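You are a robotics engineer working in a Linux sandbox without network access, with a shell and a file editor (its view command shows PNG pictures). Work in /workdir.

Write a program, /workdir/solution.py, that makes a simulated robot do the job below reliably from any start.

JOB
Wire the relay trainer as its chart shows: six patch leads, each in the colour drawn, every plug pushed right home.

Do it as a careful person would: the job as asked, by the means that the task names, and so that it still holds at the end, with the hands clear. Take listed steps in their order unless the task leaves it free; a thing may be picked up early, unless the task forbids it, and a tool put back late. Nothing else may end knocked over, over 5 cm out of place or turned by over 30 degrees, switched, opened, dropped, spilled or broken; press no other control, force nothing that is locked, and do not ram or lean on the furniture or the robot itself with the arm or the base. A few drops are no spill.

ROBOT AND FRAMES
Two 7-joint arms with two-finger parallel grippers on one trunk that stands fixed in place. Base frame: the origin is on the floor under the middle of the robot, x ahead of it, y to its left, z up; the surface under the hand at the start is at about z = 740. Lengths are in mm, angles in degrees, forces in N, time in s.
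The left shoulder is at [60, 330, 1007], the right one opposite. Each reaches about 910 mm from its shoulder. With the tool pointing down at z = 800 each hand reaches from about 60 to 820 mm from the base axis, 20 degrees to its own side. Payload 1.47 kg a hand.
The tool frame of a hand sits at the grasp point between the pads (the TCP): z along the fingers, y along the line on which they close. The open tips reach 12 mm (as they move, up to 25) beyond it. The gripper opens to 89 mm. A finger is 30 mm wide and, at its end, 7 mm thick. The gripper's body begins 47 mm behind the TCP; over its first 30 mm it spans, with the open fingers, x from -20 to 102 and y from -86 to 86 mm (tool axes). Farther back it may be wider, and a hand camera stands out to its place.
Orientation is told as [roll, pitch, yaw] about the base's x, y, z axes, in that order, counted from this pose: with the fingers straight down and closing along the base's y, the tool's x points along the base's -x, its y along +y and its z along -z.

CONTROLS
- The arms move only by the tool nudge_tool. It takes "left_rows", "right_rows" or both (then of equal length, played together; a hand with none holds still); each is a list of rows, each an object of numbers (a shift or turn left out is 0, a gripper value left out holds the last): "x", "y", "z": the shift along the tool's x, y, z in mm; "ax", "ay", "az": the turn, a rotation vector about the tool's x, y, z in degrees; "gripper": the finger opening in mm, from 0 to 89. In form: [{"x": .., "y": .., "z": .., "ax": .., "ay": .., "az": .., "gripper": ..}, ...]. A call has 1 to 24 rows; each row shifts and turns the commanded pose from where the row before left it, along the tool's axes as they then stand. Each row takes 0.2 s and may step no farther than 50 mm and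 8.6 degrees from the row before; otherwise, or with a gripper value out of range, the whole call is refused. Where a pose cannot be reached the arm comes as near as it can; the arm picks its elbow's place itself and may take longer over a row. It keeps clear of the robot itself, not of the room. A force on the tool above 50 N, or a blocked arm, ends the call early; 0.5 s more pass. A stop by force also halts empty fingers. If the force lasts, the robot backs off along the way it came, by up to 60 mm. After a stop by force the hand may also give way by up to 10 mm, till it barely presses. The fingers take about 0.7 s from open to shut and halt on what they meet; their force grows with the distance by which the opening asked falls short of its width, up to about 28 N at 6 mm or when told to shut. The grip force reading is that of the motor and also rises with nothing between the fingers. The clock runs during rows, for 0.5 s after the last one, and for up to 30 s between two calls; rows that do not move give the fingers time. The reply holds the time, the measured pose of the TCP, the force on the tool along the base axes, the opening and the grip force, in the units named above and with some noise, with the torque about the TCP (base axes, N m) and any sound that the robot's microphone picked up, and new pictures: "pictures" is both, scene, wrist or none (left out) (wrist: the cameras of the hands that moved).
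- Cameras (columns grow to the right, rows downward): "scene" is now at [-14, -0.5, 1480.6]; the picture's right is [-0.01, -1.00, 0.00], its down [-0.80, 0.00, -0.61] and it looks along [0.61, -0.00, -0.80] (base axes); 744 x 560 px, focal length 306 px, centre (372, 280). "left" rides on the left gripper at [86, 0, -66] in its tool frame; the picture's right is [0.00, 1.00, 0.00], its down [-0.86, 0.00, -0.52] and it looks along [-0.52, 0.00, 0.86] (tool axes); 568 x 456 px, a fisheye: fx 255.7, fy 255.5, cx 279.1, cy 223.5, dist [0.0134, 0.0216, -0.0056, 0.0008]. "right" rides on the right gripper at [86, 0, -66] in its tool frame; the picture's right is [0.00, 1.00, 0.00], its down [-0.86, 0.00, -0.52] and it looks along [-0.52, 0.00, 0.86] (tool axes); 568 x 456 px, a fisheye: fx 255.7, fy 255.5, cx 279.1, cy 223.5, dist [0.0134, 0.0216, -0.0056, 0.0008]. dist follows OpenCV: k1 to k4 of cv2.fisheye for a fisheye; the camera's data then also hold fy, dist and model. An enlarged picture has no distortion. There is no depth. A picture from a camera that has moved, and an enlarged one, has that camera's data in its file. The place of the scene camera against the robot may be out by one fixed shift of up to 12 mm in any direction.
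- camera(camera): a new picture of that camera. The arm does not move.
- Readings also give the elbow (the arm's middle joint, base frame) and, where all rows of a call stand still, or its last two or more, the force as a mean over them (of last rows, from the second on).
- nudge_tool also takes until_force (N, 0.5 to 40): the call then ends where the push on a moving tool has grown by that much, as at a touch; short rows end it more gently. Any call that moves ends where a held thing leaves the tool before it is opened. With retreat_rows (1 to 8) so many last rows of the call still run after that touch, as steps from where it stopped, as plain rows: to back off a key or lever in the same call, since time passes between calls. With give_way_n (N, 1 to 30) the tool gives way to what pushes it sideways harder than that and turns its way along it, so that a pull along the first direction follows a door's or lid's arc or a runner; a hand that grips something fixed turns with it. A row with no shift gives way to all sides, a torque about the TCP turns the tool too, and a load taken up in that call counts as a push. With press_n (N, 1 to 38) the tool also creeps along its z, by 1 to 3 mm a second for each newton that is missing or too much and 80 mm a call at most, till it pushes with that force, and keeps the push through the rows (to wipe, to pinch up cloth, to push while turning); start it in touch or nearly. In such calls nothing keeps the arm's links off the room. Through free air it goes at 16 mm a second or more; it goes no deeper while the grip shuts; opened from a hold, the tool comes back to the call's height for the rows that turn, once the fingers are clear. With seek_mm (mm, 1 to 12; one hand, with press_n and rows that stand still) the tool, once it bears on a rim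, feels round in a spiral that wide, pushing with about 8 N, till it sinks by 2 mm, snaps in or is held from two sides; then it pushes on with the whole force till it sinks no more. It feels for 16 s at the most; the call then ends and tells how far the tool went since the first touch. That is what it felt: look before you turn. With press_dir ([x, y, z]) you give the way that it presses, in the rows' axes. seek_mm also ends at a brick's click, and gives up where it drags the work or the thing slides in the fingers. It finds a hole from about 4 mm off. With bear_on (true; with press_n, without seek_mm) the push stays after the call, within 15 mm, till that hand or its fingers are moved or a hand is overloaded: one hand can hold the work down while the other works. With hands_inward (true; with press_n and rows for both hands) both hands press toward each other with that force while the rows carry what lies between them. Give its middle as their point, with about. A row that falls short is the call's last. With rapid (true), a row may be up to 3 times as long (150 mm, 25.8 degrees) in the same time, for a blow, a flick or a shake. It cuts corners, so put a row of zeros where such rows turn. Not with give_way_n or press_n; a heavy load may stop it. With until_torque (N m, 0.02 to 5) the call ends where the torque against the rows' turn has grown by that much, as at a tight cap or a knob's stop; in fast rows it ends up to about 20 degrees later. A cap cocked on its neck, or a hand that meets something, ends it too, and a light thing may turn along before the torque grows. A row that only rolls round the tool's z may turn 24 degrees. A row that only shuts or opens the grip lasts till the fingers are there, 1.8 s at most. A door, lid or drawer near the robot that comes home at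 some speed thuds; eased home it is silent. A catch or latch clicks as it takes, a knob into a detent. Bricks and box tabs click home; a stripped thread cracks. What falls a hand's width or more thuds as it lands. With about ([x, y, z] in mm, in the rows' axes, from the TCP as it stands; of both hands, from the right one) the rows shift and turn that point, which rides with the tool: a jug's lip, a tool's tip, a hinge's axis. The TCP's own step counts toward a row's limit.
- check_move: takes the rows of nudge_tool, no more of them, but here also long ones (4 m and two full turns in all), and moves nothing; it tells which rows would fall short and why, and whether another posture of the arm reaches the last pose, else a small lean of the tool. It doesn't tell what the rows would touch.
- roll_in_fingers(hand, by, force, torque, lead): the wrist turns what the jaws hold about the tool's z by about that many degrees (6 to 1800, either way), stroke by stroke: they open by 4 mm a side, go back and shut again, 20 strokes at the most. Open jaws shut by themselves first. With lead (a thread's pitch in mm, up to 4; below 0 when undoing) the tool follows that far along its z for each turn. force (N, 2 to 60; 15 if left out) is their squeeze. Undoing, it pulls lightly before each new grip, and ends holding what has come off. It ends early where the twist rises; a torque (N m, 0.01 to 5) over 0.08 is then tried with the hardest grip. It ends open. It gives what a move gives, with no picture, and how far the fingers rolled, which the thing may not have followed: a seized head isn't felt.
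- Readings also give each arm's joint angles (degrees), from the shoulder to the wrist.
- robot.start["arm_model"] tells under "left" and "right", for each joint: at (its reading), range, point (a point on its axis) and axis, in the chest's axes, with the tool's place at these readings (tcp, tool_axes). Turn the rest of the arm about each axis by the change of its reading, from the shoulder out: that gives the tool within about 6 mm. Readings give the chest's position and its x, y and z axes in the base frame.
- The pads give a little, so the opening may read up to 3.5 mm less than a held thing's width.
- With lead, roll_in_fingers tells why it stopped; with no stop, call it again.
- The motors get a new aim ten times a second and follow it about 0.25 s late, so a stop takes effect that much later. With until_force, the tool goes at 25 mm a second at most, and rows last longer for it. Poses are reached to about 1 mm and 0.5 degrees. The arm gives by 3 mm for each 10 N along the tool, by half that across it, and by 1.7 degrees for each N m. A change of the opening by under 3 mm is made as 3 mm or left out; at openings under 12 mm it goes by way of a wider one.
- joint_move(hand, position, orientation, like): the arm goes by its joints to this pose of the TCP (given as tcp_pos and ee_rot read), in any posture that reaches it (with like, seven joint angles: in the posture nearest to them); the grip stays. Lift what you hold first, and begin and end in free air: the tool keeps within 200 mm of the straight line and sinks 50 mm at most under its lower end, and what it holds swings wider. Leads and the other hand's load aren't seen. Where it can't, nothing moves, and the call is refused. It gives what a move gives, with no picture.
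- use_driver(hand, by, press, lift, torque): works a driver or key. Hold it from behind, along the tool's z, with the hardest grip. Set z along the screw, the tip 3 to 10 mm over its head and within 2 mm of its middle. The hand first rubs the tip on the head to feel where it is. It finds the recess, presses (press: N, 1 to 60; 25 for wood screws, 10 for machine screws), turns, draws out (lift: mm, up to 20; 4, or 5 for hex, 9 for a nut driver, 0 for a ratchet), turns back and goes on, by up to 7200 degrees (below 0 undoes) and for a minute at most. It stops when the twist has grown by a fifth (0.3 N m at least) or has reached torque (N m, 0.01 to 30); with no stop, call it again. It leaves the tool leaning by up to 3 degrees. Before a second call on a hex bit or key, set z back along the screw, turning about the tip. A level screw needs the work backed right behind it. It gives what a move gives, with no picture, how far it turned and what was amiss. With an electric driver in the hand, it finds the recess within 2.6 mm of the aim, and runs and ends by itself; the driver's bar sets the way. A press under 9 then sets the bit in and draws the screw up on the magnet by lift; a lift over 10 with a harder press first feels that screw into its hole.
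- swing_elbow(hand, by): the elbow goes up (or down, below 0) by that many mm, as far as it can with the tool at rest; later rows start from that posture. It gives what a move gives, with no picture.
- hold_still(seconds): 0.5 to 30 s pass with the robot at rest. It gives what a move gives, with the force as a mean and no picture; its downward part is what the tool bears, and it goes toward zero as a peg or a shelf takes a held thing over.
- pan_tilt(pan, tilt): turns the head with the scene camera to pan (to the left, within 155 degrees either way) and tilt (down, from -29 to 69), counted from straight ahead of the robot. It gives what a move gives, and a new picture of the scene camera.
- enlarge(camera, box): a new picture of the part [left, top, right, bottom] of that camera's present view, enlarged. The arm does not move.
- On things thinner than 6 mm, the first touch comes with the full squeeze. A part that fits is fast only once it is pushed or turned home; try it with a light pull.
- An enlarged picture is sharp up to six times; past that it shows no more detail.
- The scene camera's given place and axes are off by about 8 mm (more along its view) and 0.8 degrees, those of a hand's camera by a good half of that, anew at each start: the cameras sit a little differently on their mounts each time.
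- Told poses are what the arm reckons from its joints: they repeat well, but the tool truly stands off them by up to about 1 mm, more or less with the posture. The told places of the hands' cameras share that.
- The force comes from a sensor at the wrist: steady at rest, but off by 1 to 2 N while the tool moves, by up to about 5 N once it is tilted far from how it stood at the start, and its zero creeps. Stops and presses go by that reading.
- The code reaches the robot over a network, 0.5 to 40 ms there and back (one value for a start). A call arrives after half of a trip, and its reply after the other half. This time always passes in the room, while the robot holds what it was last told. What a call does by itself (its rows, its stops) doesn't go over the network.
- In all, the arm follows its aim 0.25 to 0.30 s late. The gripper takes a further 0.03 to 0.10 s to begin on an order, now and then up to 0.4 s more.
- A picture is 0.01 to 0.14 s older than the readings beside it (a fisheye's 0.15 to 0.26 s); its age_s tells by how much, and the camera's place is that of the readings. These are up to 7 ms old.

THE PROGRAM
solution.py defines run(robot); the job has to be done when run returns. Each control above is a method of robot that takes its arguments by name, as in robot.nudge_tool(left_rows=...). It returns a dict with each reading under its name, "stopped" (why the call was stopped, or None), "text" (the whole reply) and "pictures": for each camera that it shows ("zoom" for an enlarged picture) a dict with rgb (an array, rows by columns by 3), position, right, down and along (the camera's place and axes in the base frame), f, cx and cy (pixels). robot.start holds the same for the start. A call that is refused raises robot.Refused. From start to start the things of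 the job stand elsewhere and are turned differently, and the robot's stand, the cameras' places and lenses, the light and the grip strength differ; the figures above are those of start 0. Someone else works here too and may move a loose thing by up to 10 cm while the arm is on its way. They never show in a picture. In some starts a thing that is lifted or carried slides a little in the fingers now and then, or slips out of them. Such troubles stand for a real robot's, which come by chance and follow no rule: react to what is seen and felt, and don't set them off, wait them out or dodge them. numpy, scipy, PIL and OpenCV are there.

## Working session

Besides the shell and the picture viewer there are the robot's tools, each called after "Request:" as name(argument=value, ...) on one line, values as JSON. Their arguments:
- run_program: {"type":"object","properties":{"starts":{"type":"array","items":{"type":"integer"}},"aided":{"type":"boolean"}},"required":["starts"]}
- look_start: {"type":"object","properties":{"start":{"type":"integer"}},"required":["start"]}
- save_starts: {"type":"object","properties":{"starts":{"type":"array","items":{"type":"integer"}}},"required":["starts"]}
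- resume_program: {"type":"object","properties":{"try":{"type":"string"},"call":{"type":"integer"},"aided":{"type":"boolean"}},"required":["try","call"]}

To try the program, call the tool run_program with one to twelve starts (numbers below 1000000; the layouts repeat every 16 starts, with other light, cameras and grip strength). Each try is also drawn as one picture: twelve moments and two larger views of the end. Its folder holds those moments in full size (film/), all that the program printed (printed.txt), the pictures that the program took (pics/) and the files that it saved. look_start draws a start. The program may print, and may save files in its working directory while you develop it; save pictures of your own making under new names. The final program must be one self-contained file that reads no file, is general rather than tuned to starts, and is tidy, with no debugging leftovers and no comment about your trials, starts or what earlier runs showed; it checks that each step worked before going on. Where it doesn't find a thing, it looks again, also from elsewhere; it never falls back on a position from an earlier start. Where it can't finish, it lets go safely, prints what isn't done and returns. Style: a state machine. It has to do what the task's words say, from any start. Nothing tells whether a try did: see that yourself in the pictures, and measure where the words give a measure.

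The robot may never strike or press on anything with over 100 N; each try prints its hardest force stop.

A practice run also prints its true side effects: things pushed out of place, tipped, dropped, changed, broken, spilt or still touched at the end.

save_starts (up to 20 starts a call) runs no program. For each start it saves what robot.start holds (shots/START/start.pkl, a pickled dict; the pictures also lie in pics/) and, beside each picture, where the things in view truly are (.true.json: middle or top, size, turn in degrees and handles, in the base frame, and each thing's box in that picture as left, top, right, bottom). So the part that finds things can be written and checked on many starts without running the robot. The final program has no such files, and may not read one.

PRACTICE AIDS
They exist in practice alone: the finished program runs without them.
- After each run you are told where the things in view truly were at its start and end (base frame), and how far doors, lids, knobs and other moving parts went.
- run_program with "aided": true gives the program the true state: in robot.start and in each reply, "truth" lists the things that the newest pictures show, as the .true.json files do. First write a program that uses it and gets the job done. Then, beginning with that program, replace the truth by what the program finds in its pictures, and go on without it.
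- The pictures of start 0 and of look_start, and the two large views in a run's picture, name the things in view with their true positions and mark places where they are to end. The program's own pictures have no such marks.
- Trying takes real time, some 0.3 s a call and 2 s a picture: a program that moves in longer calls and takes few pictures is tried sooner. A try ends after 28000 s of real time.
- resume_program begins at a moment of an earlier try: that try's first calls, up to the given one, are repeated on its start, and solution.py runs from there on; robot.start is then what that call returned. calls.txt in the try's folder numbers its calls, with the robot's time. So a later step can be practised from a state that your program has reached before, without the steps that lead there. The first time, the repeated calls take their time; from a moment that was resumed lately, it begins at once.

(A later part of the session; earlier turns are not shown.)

```bash
cd /workdir/dev; ls; wc -l src/*; cat src/0_head.py src/1_view.py
```

```text
base.py
brief.sh
build.sh
cal0.pkl
cam.py
crop.py
dbg.py
debug.py
e1.py
e2.py
e3.py
e4.py
e5.py
e6.py
e7.py
edge.py
exp_head.py
kin.py
last.sh
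lib.py
log.sh
mont.py
p0.pkl
poses.py
sol_015.py
src
src_014
t1.py
t2.py
t3.py
t4.py
t5.py
t6.py
u1.py
u2.py
u3.py
u4.py
u5.py
  166 src/0_head.py
  199 src/1_view.py
  219 src/2_plugs.py
   78 src/3_chart.py
  173 src/4_arm.py
   96 src/5_hand.py
  268 src/6_plan.py
  552 src/7_job.py
 1751 total
"""Wire the relay trainer as its chart shows.

The job is a state machine (class Job). It finds the trainer, reads the chart and then, plug by
plug, finds, picks, carries, starts and seats, checking each step before it goes on.
Lengths are in mm, angles in degrees, forces in N.
"""
import itertools
from dataclasses import dataclass

import cv2
import numpy as np
from scipy.optimize import least_squares
from scipy.sparse import coo_matrix
from scipy.sparse.csgraph import dijkstra
from scipy.spatial.transform import Rotation

# The trainer, in its own frame: origin amid the panel at the height of the socket collars,
# x towards its back, y to its left.
SOCKETS = {
    "+1": (-8.9, 150.7), "+2": (-8.9, 105.7), "S3": (-8.9, 45.6), "A1": (-8.9, -11.4),
    "11": (-8.9, -55.2), "X1": (-8.9, -151.3),
    "-1": (-70.9, 150.7), "-2": (-70.9, 105.7), "S4": (-70.9, 45.6), "A2": (-70.9, -11.4),
    "12": (-70.9, -55.2), "14": (-70.9, -99.3), "X2": (-70.9, -151.3),
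}
SOCKETS = {name: np.array([x, y, 0.0]) for name, (x, y) in SOCKETS.items()}
COLLAR_RADIUS = 9.3
PANEL_LEVEL = -1.3
COLLAR_FLOOR = -0.8
TABLE_LEVEL = -46.3
TRAINER_BLOCKS = [  # x from, x to, y from, y to, top
    (-110, 110, -180, 180, PANEL_LEVEL),
    (43, 104, 90, 174, 33),      # supply
    (58, 92, 29, 63, 22),        # button
    (58, 94, -94, -16, 66),      # relay
    (58, 92, -168, -134, 22),    # lamp
]
NOMINAL_TABLE = 740.0
NEAREST_PLACE = 370.0  # nothing is laid down nearer to the robot
CHART_SCALE = 1.08
CHART_TILT = 22.0
SYMBOL_RADIUS = 12.5
LEAD_COUNT = 6

# A plug, by the distance from the tip of its pin.
PIN_END, BODY_MIDDLE, SHOULDER, TAIL = 16.0, 31.5, 47.5, 59.0
PINCHED_AT = 38.0
BODY_RADIUS = 6.5
PROFILE = np.array([  # distance, radius
    (-0.01, 0), (0, 1.2), (1.5, 2), (16.2, 2), (16.21, 5.45), (18.5, 6.5), (45.1, 6.5), (48.1, 4.1),
    (48.11, 3.3), (59, 2.85), (59.01, 1.75), (75, 1.75), (75.01, 0)])
PART_ENDS = [16.205, 48.105, 59.005]       # between pin, body, sleeve and cord
PART_COLOURED = np.array([0, 1, 0, 1, 0])  # these four, and the background
CORD_SPAN = 310.0   # how far apart the two tails of a lead may be held,
SLACK_SPAN = 245.0  # and how far before one drags the other
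COLOURS = ("red", "yellow", "blue")

# In the tool's frame: the camera, and the place on the fingers' lower edge that pushes a plug home.
HAND_CAMERA = np.array([86.0, 0, -66])
FINGER_EDGE = np.array([-15.0, 0, 16])
# Where the pin feels for a bore: along the fingers and across them.
PECKS = [(0, 0), (-2.6, 0), (2.6, 0), (-1.3, 2.3), (1.3, -2.3), (1.3, 2.3), (-1.3, -2.3), (-5, 0), (5, 0)]

UP = np.array([0.0, 0.0, 1.0])
TOOL_DOWN = np.diag([-1.0, 1.0, -1.0])


# ---------------------------------------------------------------- geometry

def unit(v):
    return v / np.maximum(np.linalg.norm(v, axis=-1, keepdims=True), 1e-9)


def distance(a, b):
    return np.linalg.norm(np.subtract(a, b), axis=-1)


def turn(rotvec):
    return Rotation.from_rotvec(rotvec, degrees=True).as_matrix()


def turn_of(matrix):
    return Rotation.from_matrix(matrix).as_rotvec(degrees=True)


def direction(azimuth, elevation=0.0):
    a, e = np.radians(azimuth), np.radians(elevation)
    return np.array([np.cos(a) * np.cos(e), np.sin(a) * np.cos(e), np.sin(e)])


def azimuth_of(v):
    return np.degrees(np.arctan2(v[1], v[0]))


def elevation_of(v):
    return np.degrees(np.arctan2(v[2], np.hypot(v[0], v[1])))


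def tool_axes(camera_side, pitch):
    """Tool axes with the camera on that side (an azimuth) and the fingers raised towards it by
    `pitch` from straight down; below 0 the hand leans over the camera's side."""
    return turn(UP * (camera_side - 180)) @ TOOL_DOWN @ turn([0, pitch, 0])


def lattice(*ticks):
    """All combinations of these values, one to a row."""
    return np.stack(np.meshgrid(*ticks, indexing="ij"), -1).reshape(-1, len(ticks))


def grid(xs, ys):
    """Points (x, y, 0) with x along the rows and y along the columns."""
    x, y = np.meshgrid(xs, ys, indexing="ij")
    return np.stack([x, y, np.zeros_like(x)], -1).astype(float)


@dataclass
class Frame:
    origin: np.ndarray
    axes: np.ndarray

    def out(self, points):
        return np.asarray(points, float) @ self.axes.T + self.origin

    def into(self, points):
        return (np.asarray(points, float) - self.origin) @ self.axes

    def shifted(self, by):
        return Frame(self.origin + by, self.axes)

    @property
    def yaw(self):
        return azimuth_of(self.axes[:, 1]) - 90


@dataclass
class Rod:
    """Where a plug is: the tip of its pin and the way that the pin points."""
    tip: np.ndarray
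    axis: np.ndarray

    @staticmethod
    def around(middle, axis):
        return Rod(middle + BODY_MIDDLE * axis, axis)

    def at(self, along):
        return self.tip - np.multiply.outer(along, self.axis)

    @property
    def middle(self):
        return self.at(BODY_MIDDLE)

    def flipped(self):
        return Rod.around(self.middle, -self.axis)

    def out(self, frame):
        return Rod(frame.out(self.tip), frame.axes @ self.axis)

    def into(self, frame):
        return Rod(frame.into(self.tip), self.axis @ frame.axes)

    def rings(self, profile, count=24):
        """Points on circles round the axis, given as (distance from the tip, radius)."""
        side = unit(np.cross(self.axis, np.eye(3)[np.argmin(np.abs(self.axis))]))
        angles = np.linspace(0, 2 * np.pi, count, endpoint=False)[:, None]
        circle = np.cos(angles) * side + np.sin(angles) * np.cross(self.axis, side)
        return np.concatenate([self.at(along) + radius * circle for along, radius in profile])


# ---------------------------------------------------------------- pictures

class View:
    """A picture with its camera. `mount` holds the axes of what carries the camera and `error`
    the camera's true shift and turn against its told place, in these axes."""

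    def __init__(self, picture, mount, error):
        self.picture, self.mount = picture, mount
        self.rgb = picture["rgb"]
        u, _, vt = np.linalg.svd(np.array([picture[k] for k in ("right", "down", "along")]).T)
        self.frame = Frame(np.array(picture["position"]) + mount @ error[:3],
                           turn(mount @ error[3:]) @ u @ vt)
        self.focal = np.array([picture["f"], picture.get("fy", picture["f"])])
        self.centre = np.array([picture["cx"], picture["cy"]])
        self.fisheye = picture["dist"] if picture.get("model") == "fisheye" else None

    def corrected(self, error):
        return View(self.picture, self.mount, error)

    def project(self, points):
        q = self.frame.into(points)
        if self.fisheye is None:
            return q[..., :2] / np.maximum(q[..., 2:], 1e-3) * self.focal + self.centre
        off_axis = np.hypot(q[..., 0], q[..., 1]) + 1e-9
        angle = np.arctan2(off_axis, q[..., 2])
        bent = angle * np.polyval([*self.fisheye[::-1], 1.0], np.minimum(angle, 1.4) ** 2)
        return q[..., :2] * (bent / off_axis)[..., None] * self.focal + self.centre

    def shows(self, points, border=2):
        pixels = self.project(points)
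        inside = np.all((pixels >= border) & (pixels < np.array(self.rgb.shape[1::-1]) - border), -1)
        if self.fisheye is not None:
            inside &= distance(pixels, self.centre) < 1.08 * self.focal[0] - border
        return inside

    def pixels_per_mm(self, point):
        return self.focal[0] / distance(point, self.frame.origin)

    def sample(self, points, image=None):
        """The picture, or an image of its size, at a two-dimensional array of points."""
        pixels = np.clip(self.project(points), -1e4, 1e4).astype(np.float32)
        return cv2.remap(self.rgb if image is None else image, pixels[..., 0], pixels[..., 1],
                         cv2.INTER_LINEAR)

    def box_round(self, points, least=45):
        """A box for enlarging, of the picture's proportions, that holds these points."""
        pixels = self.project(points).reshape(-1, 2)
        size = np.array(self.rgb.shape[1::-1])
        shape = size / size[0] if self.fisheye is None else np.ones(2)
        half = shape * max(least, np.max(np.ptp(pixels, axis=0) / 2 / shape))
        half = np.minimum(half, size / 2 - 1)
        middle = np.clip((pixels.min(0) + pixels.max(0)) / 2, half, size - half)
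        return [int(v) for v in (*(middle - half), *(middle + half))]


def lightness(rgb):
    """High on white and grey, low on black and on any strong colour."""
    return rgb.min(-1).astype(np.float32)


def tint(rgb, colour):
    """How strongly each pixel has that colour: about 0 on grey and 0.7 on a lead."""
    r, g, b = np.moveaxis(rgb.astype(np.float32), -1, 0)
    if colour == "red":
        excess = r - np.maximum(g, b) - np.maximum(g - b, 0)
    elif colour == "yellow":
        excess = np.minimum(np.minimum(r, g) - b, 2.5 * g - 1.2 * r - b)
    else:
        excess = np.minimum(b - r, 2.5 * (b - g))
    return np.maximum(excess, 0) / (np.maximum(np.maximum(r, g), b) + 15)


def disc(diameter):
    size = max(1, int(round(diameter))) | 1
    return cv2.getStructuringElement(cv2.MORPH_ELLIPSE, (size, size))


def best_match(image, template):
    """Score of the template's best place, and its offset (row, column) from the image's middle."""
    scores = cv2.matchTemplate(image, template, cv2.TM_CCOEFF_NORMED)
    peak = np.array(np.unravel_index(np.argmax(scores), scores.shape))
    offset = peak - (np.array(scores.shape) - 1) / 2
    if np.any(peak == 0) or np.any(peak == np.array(scores.shape) - 1):
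        return 0.0, offset
    top = scores[tuple(peak)]
    for axis, step in enumerate(np.eye(2, dtype=int)):
        before, after = scores[tuple(peak - step)], scores[tuple(peak + step)]
        offset[axis] += (before - after) / min(2 * (before + after - 2 * top), -1e-6)
    return float(top), offset


def span(half, step):
    return np.arange(-round(half / step), round(half / step) + 1) * step


# ---------------------------------------------------------------- the panel

def draw_collars(points, centres):
    gap = np.min([distance(points, centre) for centre in centres], axis=0)
    return np.clip(gap - COLLAR_RADIUS + 0.5, 0, 1).astype(np.float32)


def find_socket_field(view, frames, reach):
    """Of these planes, the one on which the view best shows the pattern of the sockets, within
    `reach` (x, y) of its origin. Gives the score and the frame, shifted onto the pattern."""
    step, middle = 2.0, np.array([-40.0, 0.0, 0.0])
    template = draw_collars(grid(span(46, step), span(166, step)) + middle, SOCKETS.values())
    points = grid(span(46 + reach[0], step), span(166 + reach[1], step)) + middle
    light = cv2.GaussianBlur(np.log(lightness(view.rgb) + 30), (0, 0), 0.8)
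    found = []
    for frame in frames:
        flat = view.sample(frame.out(points), light)
        flat = flat - cv2.morphologyEx(flat, cv2.MORPH_CLOSE, np.ones((15, 15)))
        score, offset = best_match(flat, template)
        found.append((score, Frame(frame.out([*offset * step, 0]), frame.axes)))
    return max(found, key=lambda item: item[0])


def find_collars(view, frame, names, reach, least=0.8):
    """Where the view shows these sockets' collars, as points in the frame's plane."""
    step = 0.5
    template = draw_collars(grid(span(13, step), span(13, step)), [np.zeros(3)])
    window = grid(span(13 + reach, step), span(13 + reach, step))
    light = lightness(view.rgb)
    found = {}
    for name in names:
        score, offset = best_match(view.sample(frame.out(window + SOCKETS[name]), light), template)
        point = frame.out(SOCKETS[name] + [*offset * step, 0])
        if score > least and view.shows(point, border=15):
            found[name] = point
    return found


def fit_panel(views, panel, error, move_panel):
    """Fit the error of the views' camera, and the panel's place with it, to the collars seen.
    Gives the error, the panel, the number of collars seen in each view and the misfit in mm."""
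    def unpack(x):
        return x[:6], Frame(panel.origin + x[6:9], turn(UP * x[9]) @ panel.axes)

    sightings = []
    for view in views:
        view = view.corrected(error)
        score, seen = find_socket_field(
            view, [Frame(panel.origin, turn(UP * a) @ panel.axes) for a in (-3, 0, 3)], (40, 40))
        collars = find_collars(view, seen, SOCKETS, reach=10)
        sightings.append((np.array([SOCKETS[name] for name in collars]).reshape(-1, 3),
                          view.project(np.reshape(list(collars.values()), (-1, 3)))))

    def misfits(x):
        trial, frame = unpack(x)
        return np.concatenate([
            (view.corrected(trial).project(frame.out(places)) - pixels).ravel()
            / view.pixels_per_mm(panel.origin) for view, (places, pixels) in zip(views, sightings)])

    weights = np.array([0.03] * 3 + [0.3] * 3 + [0.001 if move_panel else 100] * 4)
    fit = least_squares(lambda x: np.r_[misfits(x), x * weights], np.r_[error, np.zeros(4)],
                        loss="soft_l1", f_scale=0.5)
    counts = [len(places) for places, _ in sightings]
    misfit = np.percentile(np.abs(misfits(fit.x)), 90) if sum(counts) else np.inf
    return *unpack(fit.x), counts, misfit


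class PanelMap:
    """A flat picture of the bare panel, by which it is found again among plugs and cords."""
    STEP = 0.5
    MARKS = [place + [shift, 0, 0] for place in SOCKETS.values() for shift in (0, -21)] + [
        np.array([25.0, y, 0]) for y in (145, 108, 45, -55, -151)]

    def __init__(self, views, panel):
        on_panel = panel.out(grid(span(110, self.STEP), span(180, self.STEP)) + PANEL_LEVEL * UP)
        layers = [np.where(view.shows(on_panel), lightness(view.sample(on_panel)), np.nan) for view in views]
        layers = np.array([layer / np.nanpercentile(layer, 70) for layer in layers])
        self.image = np.ma.median(np.ma.masked_invalid(layers), axis=0).filled(1).astype(np.float32)

    def locate(self, view, panel, reach):
        """The panel's frame as the view shows it, within `reach` of the given one, or None."""
        thin = 1 if reach < 20 else 2
        step = self.STEP * thin
        light = lightness(view.rgb)
        window = grid(span(12 + reach, step), span(18 + reach, step)) + PANEL_LEVEL * UP
        known, seen = [], []
        for mark in self.MARKS:
            row, column = (mark[:2] + [110, 180]) / self.STEP
            patch = cv2.getRectSubPix(self.image, (73, 49), (column, row))[::thin, ::thin]
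            score, offset = best_match(view.sample(panel.out(window + mark), light), patch)
            if score > 0.72:
                known.append(mark[:2])
                seen.append(mark[:2] + offset * step)
        if len(known) < 3:
            return None
        move, agree = cv2.estimateAffinePartial2D(np.array(known), np.array(seen),
                                                  ransacReprojThreshold=2.0 * thin)
        if move is None or agree.sum() < 2 + thin or abs(np.hypot(*move[:, 0]) - 1) > 0.03:
            return None
        known, seen = (np.array(points)[agree.ravel() > 0].mean(0) for points in (known, seen))
        axes = turn(UP * azimuth_of(move[:, 0]))
        return Frame(panel.out(np.r_[seen, 0] - axes @ np.r_[known, 0]), panel.axes @ axes)
```

```bash
cd /workdir/dev; cat src/2_plugs.py src/3_chart.py
```

```text
# ---------------------------------------------------------------- loose plugs

OUTWARDS = np.array([direction(a)[:2] for a in range(0, 360, 15)])


def tail_evidence(view, colour, rod):
    """Above 0 where the view shows the white sleeve and the cord at the rod's tail, not its tip."""
    def evidence(rod):
        across = unit(np.cross(rod.axis, rod.middle - view.frame.origin))
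        sleeve = rod.at(np.arange(51.0, 57))[:, None] + np.outer(span(2, 1), across)
        cord = rod.at(np.arange(64.0, 71))[:, None] + np.outer(span(4, 1), across)
        return (lightness(view.sample(sleeve)).mean() / 255
                + tint(view.sample(cord), colour).max(1).mean())
    return evidence(rod) - evidence(rod.flipped())


def spot_plugs(view, colour, points, usable):
    """Rough places of the plugs of a colour, from the picture laid onto a grid of points 1 mm apart."""
    flat = view.sample(points, tint(view.rgb, colour)) * usable
    thick = cv2.morphologyEx(cv2.morphologyEx(flat, cv2.MORPH_CLOSE, disc(3)), cv2.MORPH_OPEN, disc(9))
    count, labels = cv2.connectedComponents((thick > 0.25).astype(np.uint8))
    rods = []
    for label in range(1, count):
        blob = labels == label
        blob &= thick > 0.55 * thick[blob].max()
        if 170 < blob.sum() < 1500:
            cloud = points[blob]
            axis = np.linalg.svd(cloud[:, :2] - cloud[:, :2].mean(0), full_matrices=False)[2][0]
            rod = Rod.around(np.median(cloud, axis=0), np.r_[axis, 0])
            rods.append(rod if tail_evidence(view, colour, rod) > 0 else rod.flipped())
    return rods


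def body_outline(view, colour, rod):
    """How far the picture's plug body near the rod extends in each direction, in pixels, or None."""
    scale = view.pixels_per_mm(rod.middle)
    middle = view.project(rod.middle)
    if not view.shows(rod.middle, border=12 * scale):
        return None
    magnify = 4 / scale  # the cut-out has four pixels to the millimetre
    shift = np.c_[magnify * np.eye(2), 140 - magnify * middle]
    strength = cv2.warpAffine(tint(view.rgb, colour), shift, (281, 281), flags=cv2.INTER_LINEAR)
    strength = cv2.GaussianBlur(strength, (0, 0), 1.0)
    level = np.percentile(strength[116:165, 116:165], 85)
    if level < 0.25:
        return None
    mask = cv2.morphologyEx((strength > 0.52 * level).astype(np.uint8), cv2.MORPH_CLOSE, disc(15))
    count, labels, _, centres = cv2.connectedComponentsWithStats(
        cv2.morphologyEx(mask, cv2.MORPH_OPEN, disc(25)))
    if count < 2:
        return None
    body = (labels == 1 + np.argmin(distance(centres[1:], [140, 140]))).astype(np.uint8)
    pixels = np.argwhere(cv2.dilate(body, disc(7)) & mask)[:, ::-1]
    return (((pixels - 140) / magnify + middle) @ OUTWARDS.T).max(0)


def fit_plug(sightings, guess, trust_height):
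    """The rod whose body best fits the outlines, given with their views, and the misfit in mm."""
    def unpack(x):
        return Rod.around(x[:3], direction(x[3], x[4]))

    def misfits(x):
        rings = unpack(x).rings(PROFILE[4:8])
        return np.concatenate([
            ((view.project(rings) @ OUTWARDS.T).max(0) - outline) / view.pixels_per_mm(x[:3]) + x[5]
            for view, outline in sightings])

    start = np.r_[guess.middle, azimuth_of(guess.axis), elevation_of(guess.axis), 0]
    weights = np.array([0, 0, 10, 0, 3, 3] if trust_height else [0, 0, 0.01, 0, 0.02, 3])
    fit = least_squares(lambda x: np.r_[misfits(x), (x - start) * weights], start,
                        loss="soft_l1", f_scale=0.5, x_scale=[1, 1, 1, 4, 4, 1], max_nfev=40)
    return unpack(fit.x), np.sqrt(np.mean(misfits(fit.x) ** 2))


def plug_edges(rod, eye, held):
    """Points where the eye sees an edge of the plug, the directions across these edges, and whether
    the lead's colour lies on that side (1), on the other (-1) or need not lie on either (0).
    The pads hide the flanks of a held plug, and its front end mirrors the panel."""
    near = unit(np.cross(rod.axis, np.cross(eye - rod.middle, rod.axis)))
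    side = np.cross(rod.axis, near)
    angles = np.radians(np.arange(0, 360, 12))[:, None]
    circle = np.cos(angles) * near + np.sin(angles) * side
    rings = PROFILE[[1, 3, 4, 5, 6, 7, 8, 9, 10]]
    lengths = np.r_[3:16:2, 20:45:2.5, 49.5:59:1.5]
    flank = np.interp(lengths, *PROFILE.T)[:, None] * side
    points = np.concatenate([rod.at(along) + radius * circle for along, radius in rings]
                            + [rod.at(lengths) + flank, rod.at(lengths) - flank])
    tangents = np.concatenate([np.cross(rod.axis, circle)] * len(rings) + [[rod.axis] * 2 * len(lengths)])
    rays = unit(points - eye)
    normals = unit(np.cross(rays, tangents))

    def part_seen(through):
        samples = through[:, None] + np.arange(-35, 35, 0.2)[:, None] * rays[:, None] - rod.tip
        along = -samples @ rod.axis
        inside = np.sum(samples ** 2, -1) - along ** 2 < np.interp(along, *PROFILE.T) ** 2
        first = along[np.arange(len(through)), inside.argmax(1)]
        return np.where(inside.any(1), np.searchsorted(PART_ENDS, first), len(PART_ENDS) + 1)

    ahead, behind = part_seen(points + 0.15 * normals), part_seen(points - 0.15 * normals)
    edge, signs = ahead != behind, PART_COLOURED[ahead] - PART_COLOURED[behind]
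    if held:
        edge &= np.abs((points - rod.tip) @ side) < 4.8
        signs *= (points - rod.middle) @ rod.axis < 0
    return points[edge], normals[edge], signs[edge]


def lead_contrast(view, colour, blur):
    """An image that is high on the lead's colour and low on white."""
    return cv2.GaussianBlur(tint(view.rgb, colour) - lightness(view.rgb) / 255, (0, 0), blur)


def edge_strength(view, image, points, normals, signs, width):
    step = view.sample(points + width * normals, image) - view.sample(points - width * normals, image)
    return np.where(signs == 0, np.abs(step), signs * step)


def trace_plug(view, colour, rod, expected, stiffness, held=False):
    """Move the rod onto the plug's edges. The matrix `stiffness` acts on how far its middle and its
    axis are from the expected ones. Gives the rod and the share of its edges that were found."""
    image = lead_contrast(view, colour, 0.8)
    width = max(0.25, 0.8 / view.pixels_per_mm(rod.middle))
    for reach in 2.5, 1.8, 1.2, 0.8, 0.8:
        points, normals, signs = plug_edges(rod, view.frame.origin, held)
        offsets = span(reach, 0.1)
        strength = edge_strength(view, image, points[:, None] + offsets[:, None] * normals[:, None],
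                                 normals[:, None], signs[:, None], width)
        best = np.argmax(strength * (1 - 0.3 * (offsets / reach) ** 2), axis=1)
        clear = np.clip(strength.max(1) / 0.2, 0, 1) * (best > 0) * (best < len(offsets) - 1) * view.shows(points)
        rows = np.c_[normals, normals * ((points - rod.middle) @ rod.axis)[:, None]]
        drift = np.r_[rod.middle - expected.middle, rod.axis - expected.axis]
        change = np.zeros(6)
        for _ in range(6):
            trust = clear / np.hypot(1, (rows @ change - offsets[best]) / (0.25 * reach)) ** 1.5
            change = np.linalg.lstsq(np.vstack([rows * trust[:, None], stiffness, np.r_[0, 0, 0, 1e3 * rod.axis]]),
                                     np.r_[offsets[best] * trust, -stiffness @ drift, 0], rcond=None)[0]
        rod = Rod.around(rod.middle + change[:3], unit(rod.axis + change[3:]))
    return rod, np.mean((clear > 0.25) & (np.abs(rows @ change - offsets[best]) < 0.4))


def measure_lying_plug(views, colour, rough):
    """The plug's place from a far and a close view, and the share of its edges that were found."""
    sightings = [(view, body_outline(view, colour, rough)) for view in views]
    guesses = [rough]
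    if sightings[-1][1] is not None:
        guesses = [fit_plug(sightings[-1:], rough, trust_height=True)[0]]
    flat, share = trace_plug(views[-1], colour, guesses[0], guesses[0], np.diag([0.03, 0.03, 2, 1, 1, 100]))
    if all(outline is not None for _, outline in sightings):
        guesses.append(fit_plug(sightings, rough, trust_height=False)[0])
    fits = [(flat, share + 0.08)] + [trace_plug(views[-1], colour, guess, guess, np.diag([0.05] * 3 + [1] * 3))
                                     for guess in guesses]
    return max(fits, key=lambda fit: fit[1])


def measure_held_plug(view, colour, tool, expected):
    """How the plug sits between the fingers, in the tool's frame, and the share of its edges found.
    It may have turned about the pinch and slid, more readily along itself than across."""
    image, closing = lead_contrast(view, colour, 0.3 * view.pixels_per_mm(tool.origin)), tool.axes[:, 1]
    expected = expected.out(tool)
    shifts = lattice(span(16, 0.8), span(8, 0.8), span(0.8, 0.8))
    guesses = []
    for pitch in span(42, 3.0):
        axis = turn(closing * pitch) @ expected.axis
        rod = Rod(expected.at(PINCHED_AT) + PINCHED_AT * axis, axis)
        points, normals, signs = plug_edges(rod, view.frame.origin, held=True)
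        moves = shifts @ [axis, np.cross(axis, closing), closing]
        strength = edge_strength(view, image, points + moves[:, None], normals, signs, 0.45)
        score = np.clip(strength, -0.1, 0.3).mean(1) - np.abs(shifts) @ [0.0006, 0.002, 0] - 0.0003 * abs(pitch)
        guesses.append((score.max(), Rod(rod.tip + moves[score.argmax()], axis)))
    fits = []
    for _, rod in sorted(guesses, key=lambda guess: -guess[0])[:3]:
        across = np.cross(rod.axis, closing)
        stiffness = np.array([np.r_[0.4 * across, 0.4 * (BODY_MIDDLE - PINCHED_AT) * across],
                              np.r_[0.05 * rod.axis, 0, 0, 0], np.r_[0, 0, 0, across], np.r_[0, 0, 0, 30 * closing]])
        fits.append(trace_plug(view, colour, rod, expected, stiffness, held=True))
    rod, share = max(fits, key=lambda fit: fit[1])
    return rod.into(tool), share


def trace_cord(views, colour, rod, step=5.0, count=30):
    """Follow the cord from the rod's tail, along the smooth curve that the views agree on best.
    Gives points a step apart, and for each the number of views that show the cord there."""
    images = [cv2.GaussianBlur(np.minimum(tint(view.rgb, colour), 0.5), (0, 0), 1.0) for view in views]

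    def seen_at(points):
        return np.array([view.sample(points, image) for view, image in zip(views, images)])

    bends = lattice(*[span(0.3, 0.15)] * 3)
    paths = (rod.at(TAIL + 3) + lattice(span(9, 1.5), span(9, 1.5), np.arange(-4, 26, 1.5)))[:, None]
    headings, scores = np.tile(-rod.axis, (len(paths), 1)), seen_at(paths).sum(0)[:, 0]
    for _ in range(count):
        cells = np.rint(np.c_[paths[:, -1], 5 * headings])[np.argsort(-scores)]
        keep = np.argsort(-scores)[np.sort(np.unique(cells, axis=0, return_index=True)[1])[:300]]
        ways = unit(headings[keep, None] + bends)
        points = paths[keep, -1:] + step * ways
        scores = (scores[keep, None] + seen_at(points).sum(0)
                  - 1.5 * distance(ways, headings[keep, None]) ** 2).ravel()
        paths = np.concatenate([np.repeat(paths[keep], len(bends), axis=0), points.reshape(-1, 1, 3)], 1)
        headings = ways.reshape(-1, 3)
    path = paths[np.argmax(scores)]
    return path, (seen_at(path[None])[:, 0] > 0.22).sum(0)


def cord_distances(view, points, usable, colour, rods):
    """For each pair of rods, a cost of getting from tail to tail that is low along a cord."""
    flat = (view.sample(points, tint(view.rgb, colour)) * usable)
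    flat = cv2.dilate(flat, disc(3))[::3, ::3]
    places = points[::3, ::3].reshape(-1, 3)
    toll = np.interp(flat, [0.08, 0.25], [30, 1]).ravel()
    index = np.arange(toll.size).reshape(flat.shape)
    a = np.concatenate([index[1:].ravel(), index[:, 1:].ravel()])
    b = np.concatenate([index[:-1].ravel(), index[:, :-1].ravel()])
    graph = coo_matrix((toll[a] + toll[b], (a, b)), shape=(toll.size,) * 2)
    tails = [np.argmin(distance(places, rod.at(TAIL + 4))) for rod in rods]
    for rod in rods:
        body = distance(places, rod.at(25.0)) < 22
        graph.data[body[a] | body[b]] = 60
    return dijkstra(graph.tocsr(), directed=False, indices=tails)[:, tails]


# ---------------------------------------------------------------- the chart

def chart_planes():
    """Planes in which the chart's face may stand, scaled so that its symbols match the sockets."""
    for x, yaw in itertools.product(range(720, 1100, 20), range(-24, 25, 6)):
        axes = turn(UP * yaw) @ turn([0, CHART_TILT - 90, 0])
        yield Frame(np.array([x, -40.0, 980.0]), axes * CHART_SCALE)


def flatten_chart(view, plane):
    """The chart's socket field as a straight picture with its grid, and the symbols' pixels."""
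    symbols = find_collars(view, plane, SOCKETS, reach=10, least=0.5)
    if len(symbols) < 10:
        return None
    pixels = view.project(np.array(list(symbols.values())))
    places = np.array([SOCKETS[name][:2] for name in symbols])
    mapping, _ = cv2.findHomography(places, pixels, cv2.RANSAC, 2.5 * view.pixels_per_mm(plane.origin))
    if mapping is None:
        return None
    points = grid(span(70, 1.0) - 50, span(185, 1.0))
    pixels = cv2.perspectiveTransform(points[..., :2], mapping).astype(np.float32)
    return cv2.remap(view.rgb, pixels[..., 0], pixels[..., 1], cv2.INTER_LINEAR), points


def trace_lines(on_line, points):
    """The cheapest way along the lines between each two symbols that have one, as its cost beyond
    its length and its pixels. Bends cost extra, so a way runs straight on where two lines cross."""
    from_symbol = {name: distance(points, place) for name, place in SOCKETS.items()}
    toll = np.where(on_line, 1.0, 14.0)
    toll[np.min(list(from_symbol.values()), axis=0) < SYMBOL_RADIUS] = 200
    index, toll = np.arange(toll.size).reshape(toll.shape), toll.ravel()
    here = index[1:-1, 1:-1].ravel()
    steps = [(1, 0), (1, 1), (0, 1), (-1, 1), (-1, 0), (-1, -1), (0, -1), (1, -1)]
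    edges = []
    for way, step in enumerate(steps):
        there = here + step[0] * index.shape[1] + step[1]
        for bend in (-1, 0, 1):
            edges.append((here * 8 + (way + bend) % 8, there * 8 + way,
                          toll[there] * np.hypot(*step) + 40 * abs(bend)))
    a, b, cost = (np.concatenate(column) for column in zip(*edges))
    graph = coo_matrix((cost, (a, b)), shape=(toll.size * 8,) * 2).tocsr()
    rims = {name: index[on_line & (gap < SYMBOL_RADIUS + 1.5)] for name, gap in from_symbol.items()}
    rims = {name: (rim[:, None] * 8 + np.arange(8)).ravel() for name, rim in rims.items() if len(rim)}
    ways = {}
    for start, end in itertools.combinations(rims, 2):
        costs, before, _ = dijkstra(graph, indices=rims[start], min_only=True, return_predecessors=True)
        states = [rims[end][np.argmin(costs[rims[end]])]]
        while before[states[-1]] >= 0:
            states.append(before[states[-1]])
        pixels = np.array(states) // 8
        if np.sum(toll[pixels] > 1) <= 18:
            drawn = np.isin(index, pixels).astype(np.uint8)
            ways[start, end] = (costs[states[0]] - len(pixels), cv2.dilate(drawn, disc(9)) > 0)
    return ways


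def read_wiring(picture, points):
    """The chart's connections as (colour, socket, socket), or None where they are not clear."""
    off_symbols = np.min([distance(points, place) for place in SOCKETS.values()], 0) > SYMBOL_RADIUS
    wiring = []
    for colour in COLOURS:
        strength = cv2.morphologyEx(tint(picture, colour), cv2.MORPH_TOPHAT, disc(9)) * off_symbols
        on_line = strength > 0.45 * max(np.percentile(strength, 99.6), 0.15)
        ways = trace_lines(on_line, points)
        readings = [(np.inf, np.inf, ())]
        for count in (1, 2, 3):
            for pairs in itertools.combinations(ways, count):
                if len({name for pair in pairs for name in pair}) == 2 * count:
                    left_over = np.sum(on_line & ~np.any([ways[pair][1] for pair in pairs], axis=0))
                    readings.append((sum(ways[pair][0] for pair in pairs) + 5 * left_over, left_over, pairs))
        _, left_over, pairs = min(readings)
        if left_over > 0.12 * on_line.sum():
            return None
        wiring += [(colour, *pair) for pair in pairs]
    sockets = {name for link in wiring for name in link[1:]}
    return wiring if len(wiring) == LEAD_COUNT and len(sockets) == 2 * LEAD_COUNT else None
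```

```bash
cd /workdir/dev; cat src/4_arm.py src/5_hand.py
```

```text
# ---------------------------------------------------------------- the arm and what is in its way

def box_points(xs, ys, zs, step):
    """Points on the faces of a box."""
    ticks = [np.linspace(a, b, max(2, int(np.ceil(abs(b - a) / step)) + 1)) for a, b in (xs, ys, zs)]
    points = np.stack(np.meshgrid(*ticks, indexing="ij"), -1)
    on_face = np.ones(points.shape[:3], bool)
    on_face[1:-1, 1:-1, 1:-1] = False
    return points[on_face]


def finger_points(opening):
    """The outline of both fingers in the tool's frame."""
    half = opening / 2
    finger = np.concatenate([box_points((-15, 15), (half, half + 7), (15, 25), 7.5),
                             box_points((-15, 15), (half, half + 14), (-20, 14), 10)])
    return np.concatenate([finger, finger * [1, -1, 1]])


def hand_points(opening):
    """The outline of the gripper behind its fingers, with the camera, in the tool's frame."""
    half = opening / 2
    link = np.linspace([7, half + 14, -20], [7, half + 52, -45], 6)
    side = np.concatenate([box_points((-13, 13), (half, half + 18), (-47, -25), 11),
                           link, link * [-1, 1, 1]])
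    return np.concatenate([side, side * [1, -1, 1],
                           box_points((-22, 31), (-52, 52), (-77, -47), 13),
                           box_points((-37, 37), (-50, 50), (-160, -77), 25),
                           box_points((-57, -33), (-17, 17), (-121, -83), 17),
                           box_points((70, 104), (-18, 18), (-107, -66), 12),
                           box_points((104, 116), (-18, 18), (-100, -80), 12),
                           box_points((-38, 38), (-38, 38), (-290, -160), 40)])


class Relief:
    """A height map of what the arm must keep off."""
    STEP = 2.0
    CORNER = np.array([0.0, -900.0])

    def __init__(self, level):
        self.heights = np.full((650, 900), level, np.float32)

    def cells(self, points):
        cells = np.rint((points[..., :2] - self.CORNER) / self.STEP).astype(int)
        return np.clip(cells, 0, np.array(self.heights.shape) - 1)

    def add(self, points, top, margin):
        """Raise the map to `top` under the points' convex hull, widened by the margin."""
        angles = np.linspace(0, 360, 12, endpoint=False)
        rim = np.reshape(points, (-1, 1, 3)) + margin * np.array([direction(a) for a in angles])
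        cells = self.cells(rim.reshape(-1, 3))
        low, high = cells.min(0), cells.max(0) + 1
        mask = np.zeros(high - low, np.uint8)
        cv2.fillConvexPoly(mask, cv2.convexHull((cells - low)[:, ::-1].astype(np.int32)), 1)
        part = self.heights[low[0]:high[0], low[1]:high[1]]
        part[mask > 0] = np.maximum(part[mask > 0], top)

    def gap(self, points):
        """How high each point is above the map."""
        cells = self.cells(points)
        return points[..., 2] - self.heights[cells[..., 0], cells[..., 1]]


def carried_along(positions, axes, points):
    """Points of the tool's frame at many poses of the tool."""
    return positions[:, None] + points @ np.swapaxes(axes, 1, 2)


class Arm:
    """The kinematics of one arm, for many sets of joint angles at once."""
    LINK_RADIUS = 52.0

    def __init__(self, start, side):
        model = start["arm_model"][side]
        chest = Frame(np.array(start["chest position"]), np.array(start["chest axes"]).T)
        self.zero, self.limits = np.array(model["at"]), np.array(model["range"]).T
        self.pivots = chest.out(model["point"])
        self.hinges = unit(np.array(model["axis"]) @ chest.axes.T)
        u, _, vt = np.linalg.svd(chest.axes @ np.array(model["tool_axes"]).T)
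        self.tool = Frame(chest.out(model["tcp"]), u @ vt)
        self.sign = 1 if side == "left" else -1

    def forward(self, joints):
        """The tool's positions and axes, and the joints' pivots and hinges."""
        joints = np.atleast_2d(joints)
        axes, shift = np.tile(np.eye(3), (len(joints), 1, 1)), np.zeros((len(joints), 3))
        pivots, hinges = [], []
        for pivot, hinge, angles in zip(self.pivots, self.hinges, (joints - self.zero).T):
            pivots.append(axes @ pivot + shift)
            hinges.append(axes @ hinge)
            axes = axes @ turn(angles[:, None] * hinge)
            shift = pivots[-1] - axes @ pivot
        return (axes @ self.tool.origin + shift, axes @ self.tool.axes,
                np.stack(pivots, 1), np.stack(hinges, 1))

    def pose(self, joints):
        positions, axes, _, _ = self.forward(joints)
        return Frame(positions[0], axes[0])

    def solve(self, positions, axes, seeds, rounds=36):
        """Joint angles for these poses, each from its seed, and whether each pose is reached."""
        joints = np.array(np.atleast_2d(seeds), float)
        low, high = self.limits[0] + 6, self.limits[1] - 6
        low[3] = 36  # short of the stretched elbow
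        for count in range(rounds):
            now, now_axes, pivots, hinges = self.forward(joints)
            miss = np.c_[(positions - now) / 250, np.radians(turn_of(axes @ np.swapaxes(now_axes, 1, 2)))]
            columns = np.concatenate([np.cross(hinges, now[:, None] - pivots) / 250, hinges], -1)
            jacobian = np.swapaxes(columns, 1, 2)
            wish = 0.01 * (np.maximum(low + 12 - joints, 0) - np.maximum(joints - high + 12, 0))
            wish[:, 2] -= 0.002 * joints[:, 2]
            wish *= count < rounds - 10
            push = np.linalg.solve(jacobian @ columns + 2e-3 * np.eye(6),
                                   miss[..., None] - jacobian @ wish[..., None])
            step = (columns @ push)[..., 0] + wish
            step *= np.minimum(1, 0.4 / (np.abs(step).max(1, keepdims=True) + 1e-9))
            joints = np.clip(joints + np.degrees(step), low, high)
        return joints, np.linalg.norm(miss, axis=1) < 1e-3

    def postures(self, poses, present):
        """Joint angles that reach these poses, from several seeds, and the index of each one's pose."""
        wrists = [(60, -130), (60, 0), (60, 130), (-50, 0)]
        index = np.repeat(np.arange(len(poses)), len(wrists) + 1)
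        seeds = []
        for pose in poses:
            bearing = -self.sign * azimuth_of(pose.origin - self.pivots[0])
            seeds += [present] + [[bearing, 25, 0, 115, 0, bend, spin] for bend, spin in wrists]
        joints, reached = self.solve(np.array([pose.origin for pose in poses])[index],
                                     np.array([pose.axes for pose in poses])[index], seeds)
        return joints[reached], index[reached]

    def strain(self, joints):
        """A cost that grows near the joints' limits, the stretched elbow and a wound-up wrist."""
        room = np.minimum(joints - self.limits[0], self.limits[1] - joints)
        return (np.maximum(18 - room, 0).sum(1) / 6 + np.maximum(65 - joints[:, 3], 0) / 10
                + np.abs(joints[:, [2, 4, 6]]) @ [1 / 60, 1 / 90, 1 / 180])

    def link_gap(self, joints, relief):
        """How far the forearm and the wrist stay above the map."""
        pivots = self.forward(joints)[2]
        spine = np.concatenate([np.linspace(pivots[:, 3], pivots[:, 4], 7, axis=1), pivots[:, 6:]], 1)
        skin = [-UP] + [direction(a, -35) for a in range(0, 360, 60)]
        return relief.gap(spine[:, :, None] + self.LINK_RADIUS * np.array(skin)).min((1, 2))

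    def route(self, start, goal, allowed, stray, depth=2):
        """Postures to pass by straight moves of the joints, up to the goal, or None. `allowed`
        judges postures; `stray` is how far the tool may leave the straight line."""
        count = int(np.clip(np.abs(goal - start).max() / 3, 8, 40))
        way = np.linspace(start, goal, count)
        positions = self.forward(way)[0]
        line = np.linspace(positions[0], positions[-1], count)
        sinks = positions[:, 2].min() < line[:, 2].min() - 35
        if not sinks and distance(positions, line).max() < stray and allowed(way[1:-1]).all():
            return [goal]
        if depth == 0:
            return None
        halfway = (start + goal) / 2
        vias = line.mean(0) + np.array([[0, 0, 0], [0, 0, 25], [0, 0, 55], [-60, 0, 30], [0, 0, 100],
                                        [-80, 0, 80], [0, 0, 170]])
        joints, reached = self.solve(vias, self.pose(halfway).axes, [halfway] * len(vias), rounds=20)
        for via in joints[reached & allowed(joints)]:
            first = self.route(start, via, allowed, stray, depth - 1)
            second = first and self.route(via, goal, allowed, stray, depth - 1)
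            if second:
                return first + second
        return None


def trip(start, goals):
    """A cost for the way from one posture to others."""
    return np.abs(goals - start).max(-1) / 120


# ---------------------------------------------------------------- one hand of the robot

class Hand:
    """Moves, readings and pictures of one hand."""

    def __init__(self, robot, side):
        self.robot, self.side = robot, side
        self.arm = Arm(robot.start, side)
        self.sign = self.arm.sign
        self.reply = robot.start
        self.error = np.zeros(6)
        self.parked = False
        self.last_look = None
        self.sounds = ""

    def reading(self, name):
        return np.array(self.reply[f"{self.side}_{name}"], float)

    @property
    def pose(self):
        turned = Rotation.from_euler("xyz", self.reading("ee_rot"), degrees=True).as_matrix()
        return Frame(self.reading("tcp_pos"), turned @ TOOL_DOWN)

    @property
    def joints(self):
        return self.reading("joint angles")

    @property
    def opening(self):
        return float(self.reading("gripper_width"))

    def nudge(self, rows, **options):
        """Run the rows; False where they were stopped."""
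        self.parked = False
        for first in range(0, len(rows), 24):
            self.reply = self.robot.nudge_tool(**{f"{self.side}_rows": rows[first:first + 24]}, **options)
            self.sounds += "".join(line for line in self.reply["text"].split("\n") if line.startswith("heard"))
            if self.reply["stopped"]:
                return False
        return True

    def glide(self, *targets, step=25.0, opening=None, **options):
        """Move the tool in straight lines through these poses; False where it was stopped."""
        rows, pose = [], self.pose
        for target in targets:
            shift, spin = target.origin - pose.origin, turn_of(pose.axes.T @ target.axes)
            count = int(np.ceil(max(np.linalg.norm(shift) / step, np.linalg.norm(spin) / 6, 1)))
            for done in range(count):
                values = np.r_[shift @ pose.axes @ turn(spin * done / count), spin] / count
                rows.append(dict(zip(("x", "y", "z", "ax", "ay", "az"), map(float, values))))
            pose = target
        if opening is not None:
            rows[0]["gripper"] = float(opening)
        return self.nudge(rows, **options)

    def shift(self, by, **options):
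        return self.glide(self.pose.shifted(by), **options)

    def grip(self, opening, wait=0):
        self.nudge([{"gripper": float(opening)}] + [{}] * wait)

    def press(self, force, rows, **options):
        """Push straight down with this force for so many rows, giving way sideways."""
        down = [float(v) for v in -UP @ self.pose.axes]
        return self.nudge([{}] * rows, press_n=force, press_dir=down, give_way_n=1, **options)

    def travel(self, route):
        """Go through these postures by the joints, or by rows along the same way where that is
        refused. False where it was stopped."""
        self.parked = False
        for joints in route:
            pose = self.arm.pose(joints)
            angles = Rotation.from_matrix(pose.axes @ TOOL_DOWN).as_euler("xyz", degrees=True)
            try:
                self.reply = self.robot.joint_move(hand=self.side, position=pose.origin.tolist(),
                                                   orientation=angles.tolist(), like=joints.tolist())
            except self.robot.Refused:
                self.glide(*map(self.arm.pose, np.linspace(self.joints, joints, 9)[1:]))
            if self.reply["stopped"] or distance(self.pose.origin, pose.origin) > 20:
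                return False
        return True

    def look(self):
        picture = self.robot.camera(camera=self.side)["pictures"][self.side]
        view = View(picture, self.pose.axes, self.error)
        self.last_look = (view, self.pose)
        return view

    def zoom(self, points):
        """An enlarged picture that holds these points."""
        view, pose = self.last_look
        box = view.box_round(pose.out(self.pose.into(points)))
        picture = self.robot.enlarge(camera=self.side, box=box)["pictures"]["zoom"]
        return View(picture, self.pose.axes, self.error)
```

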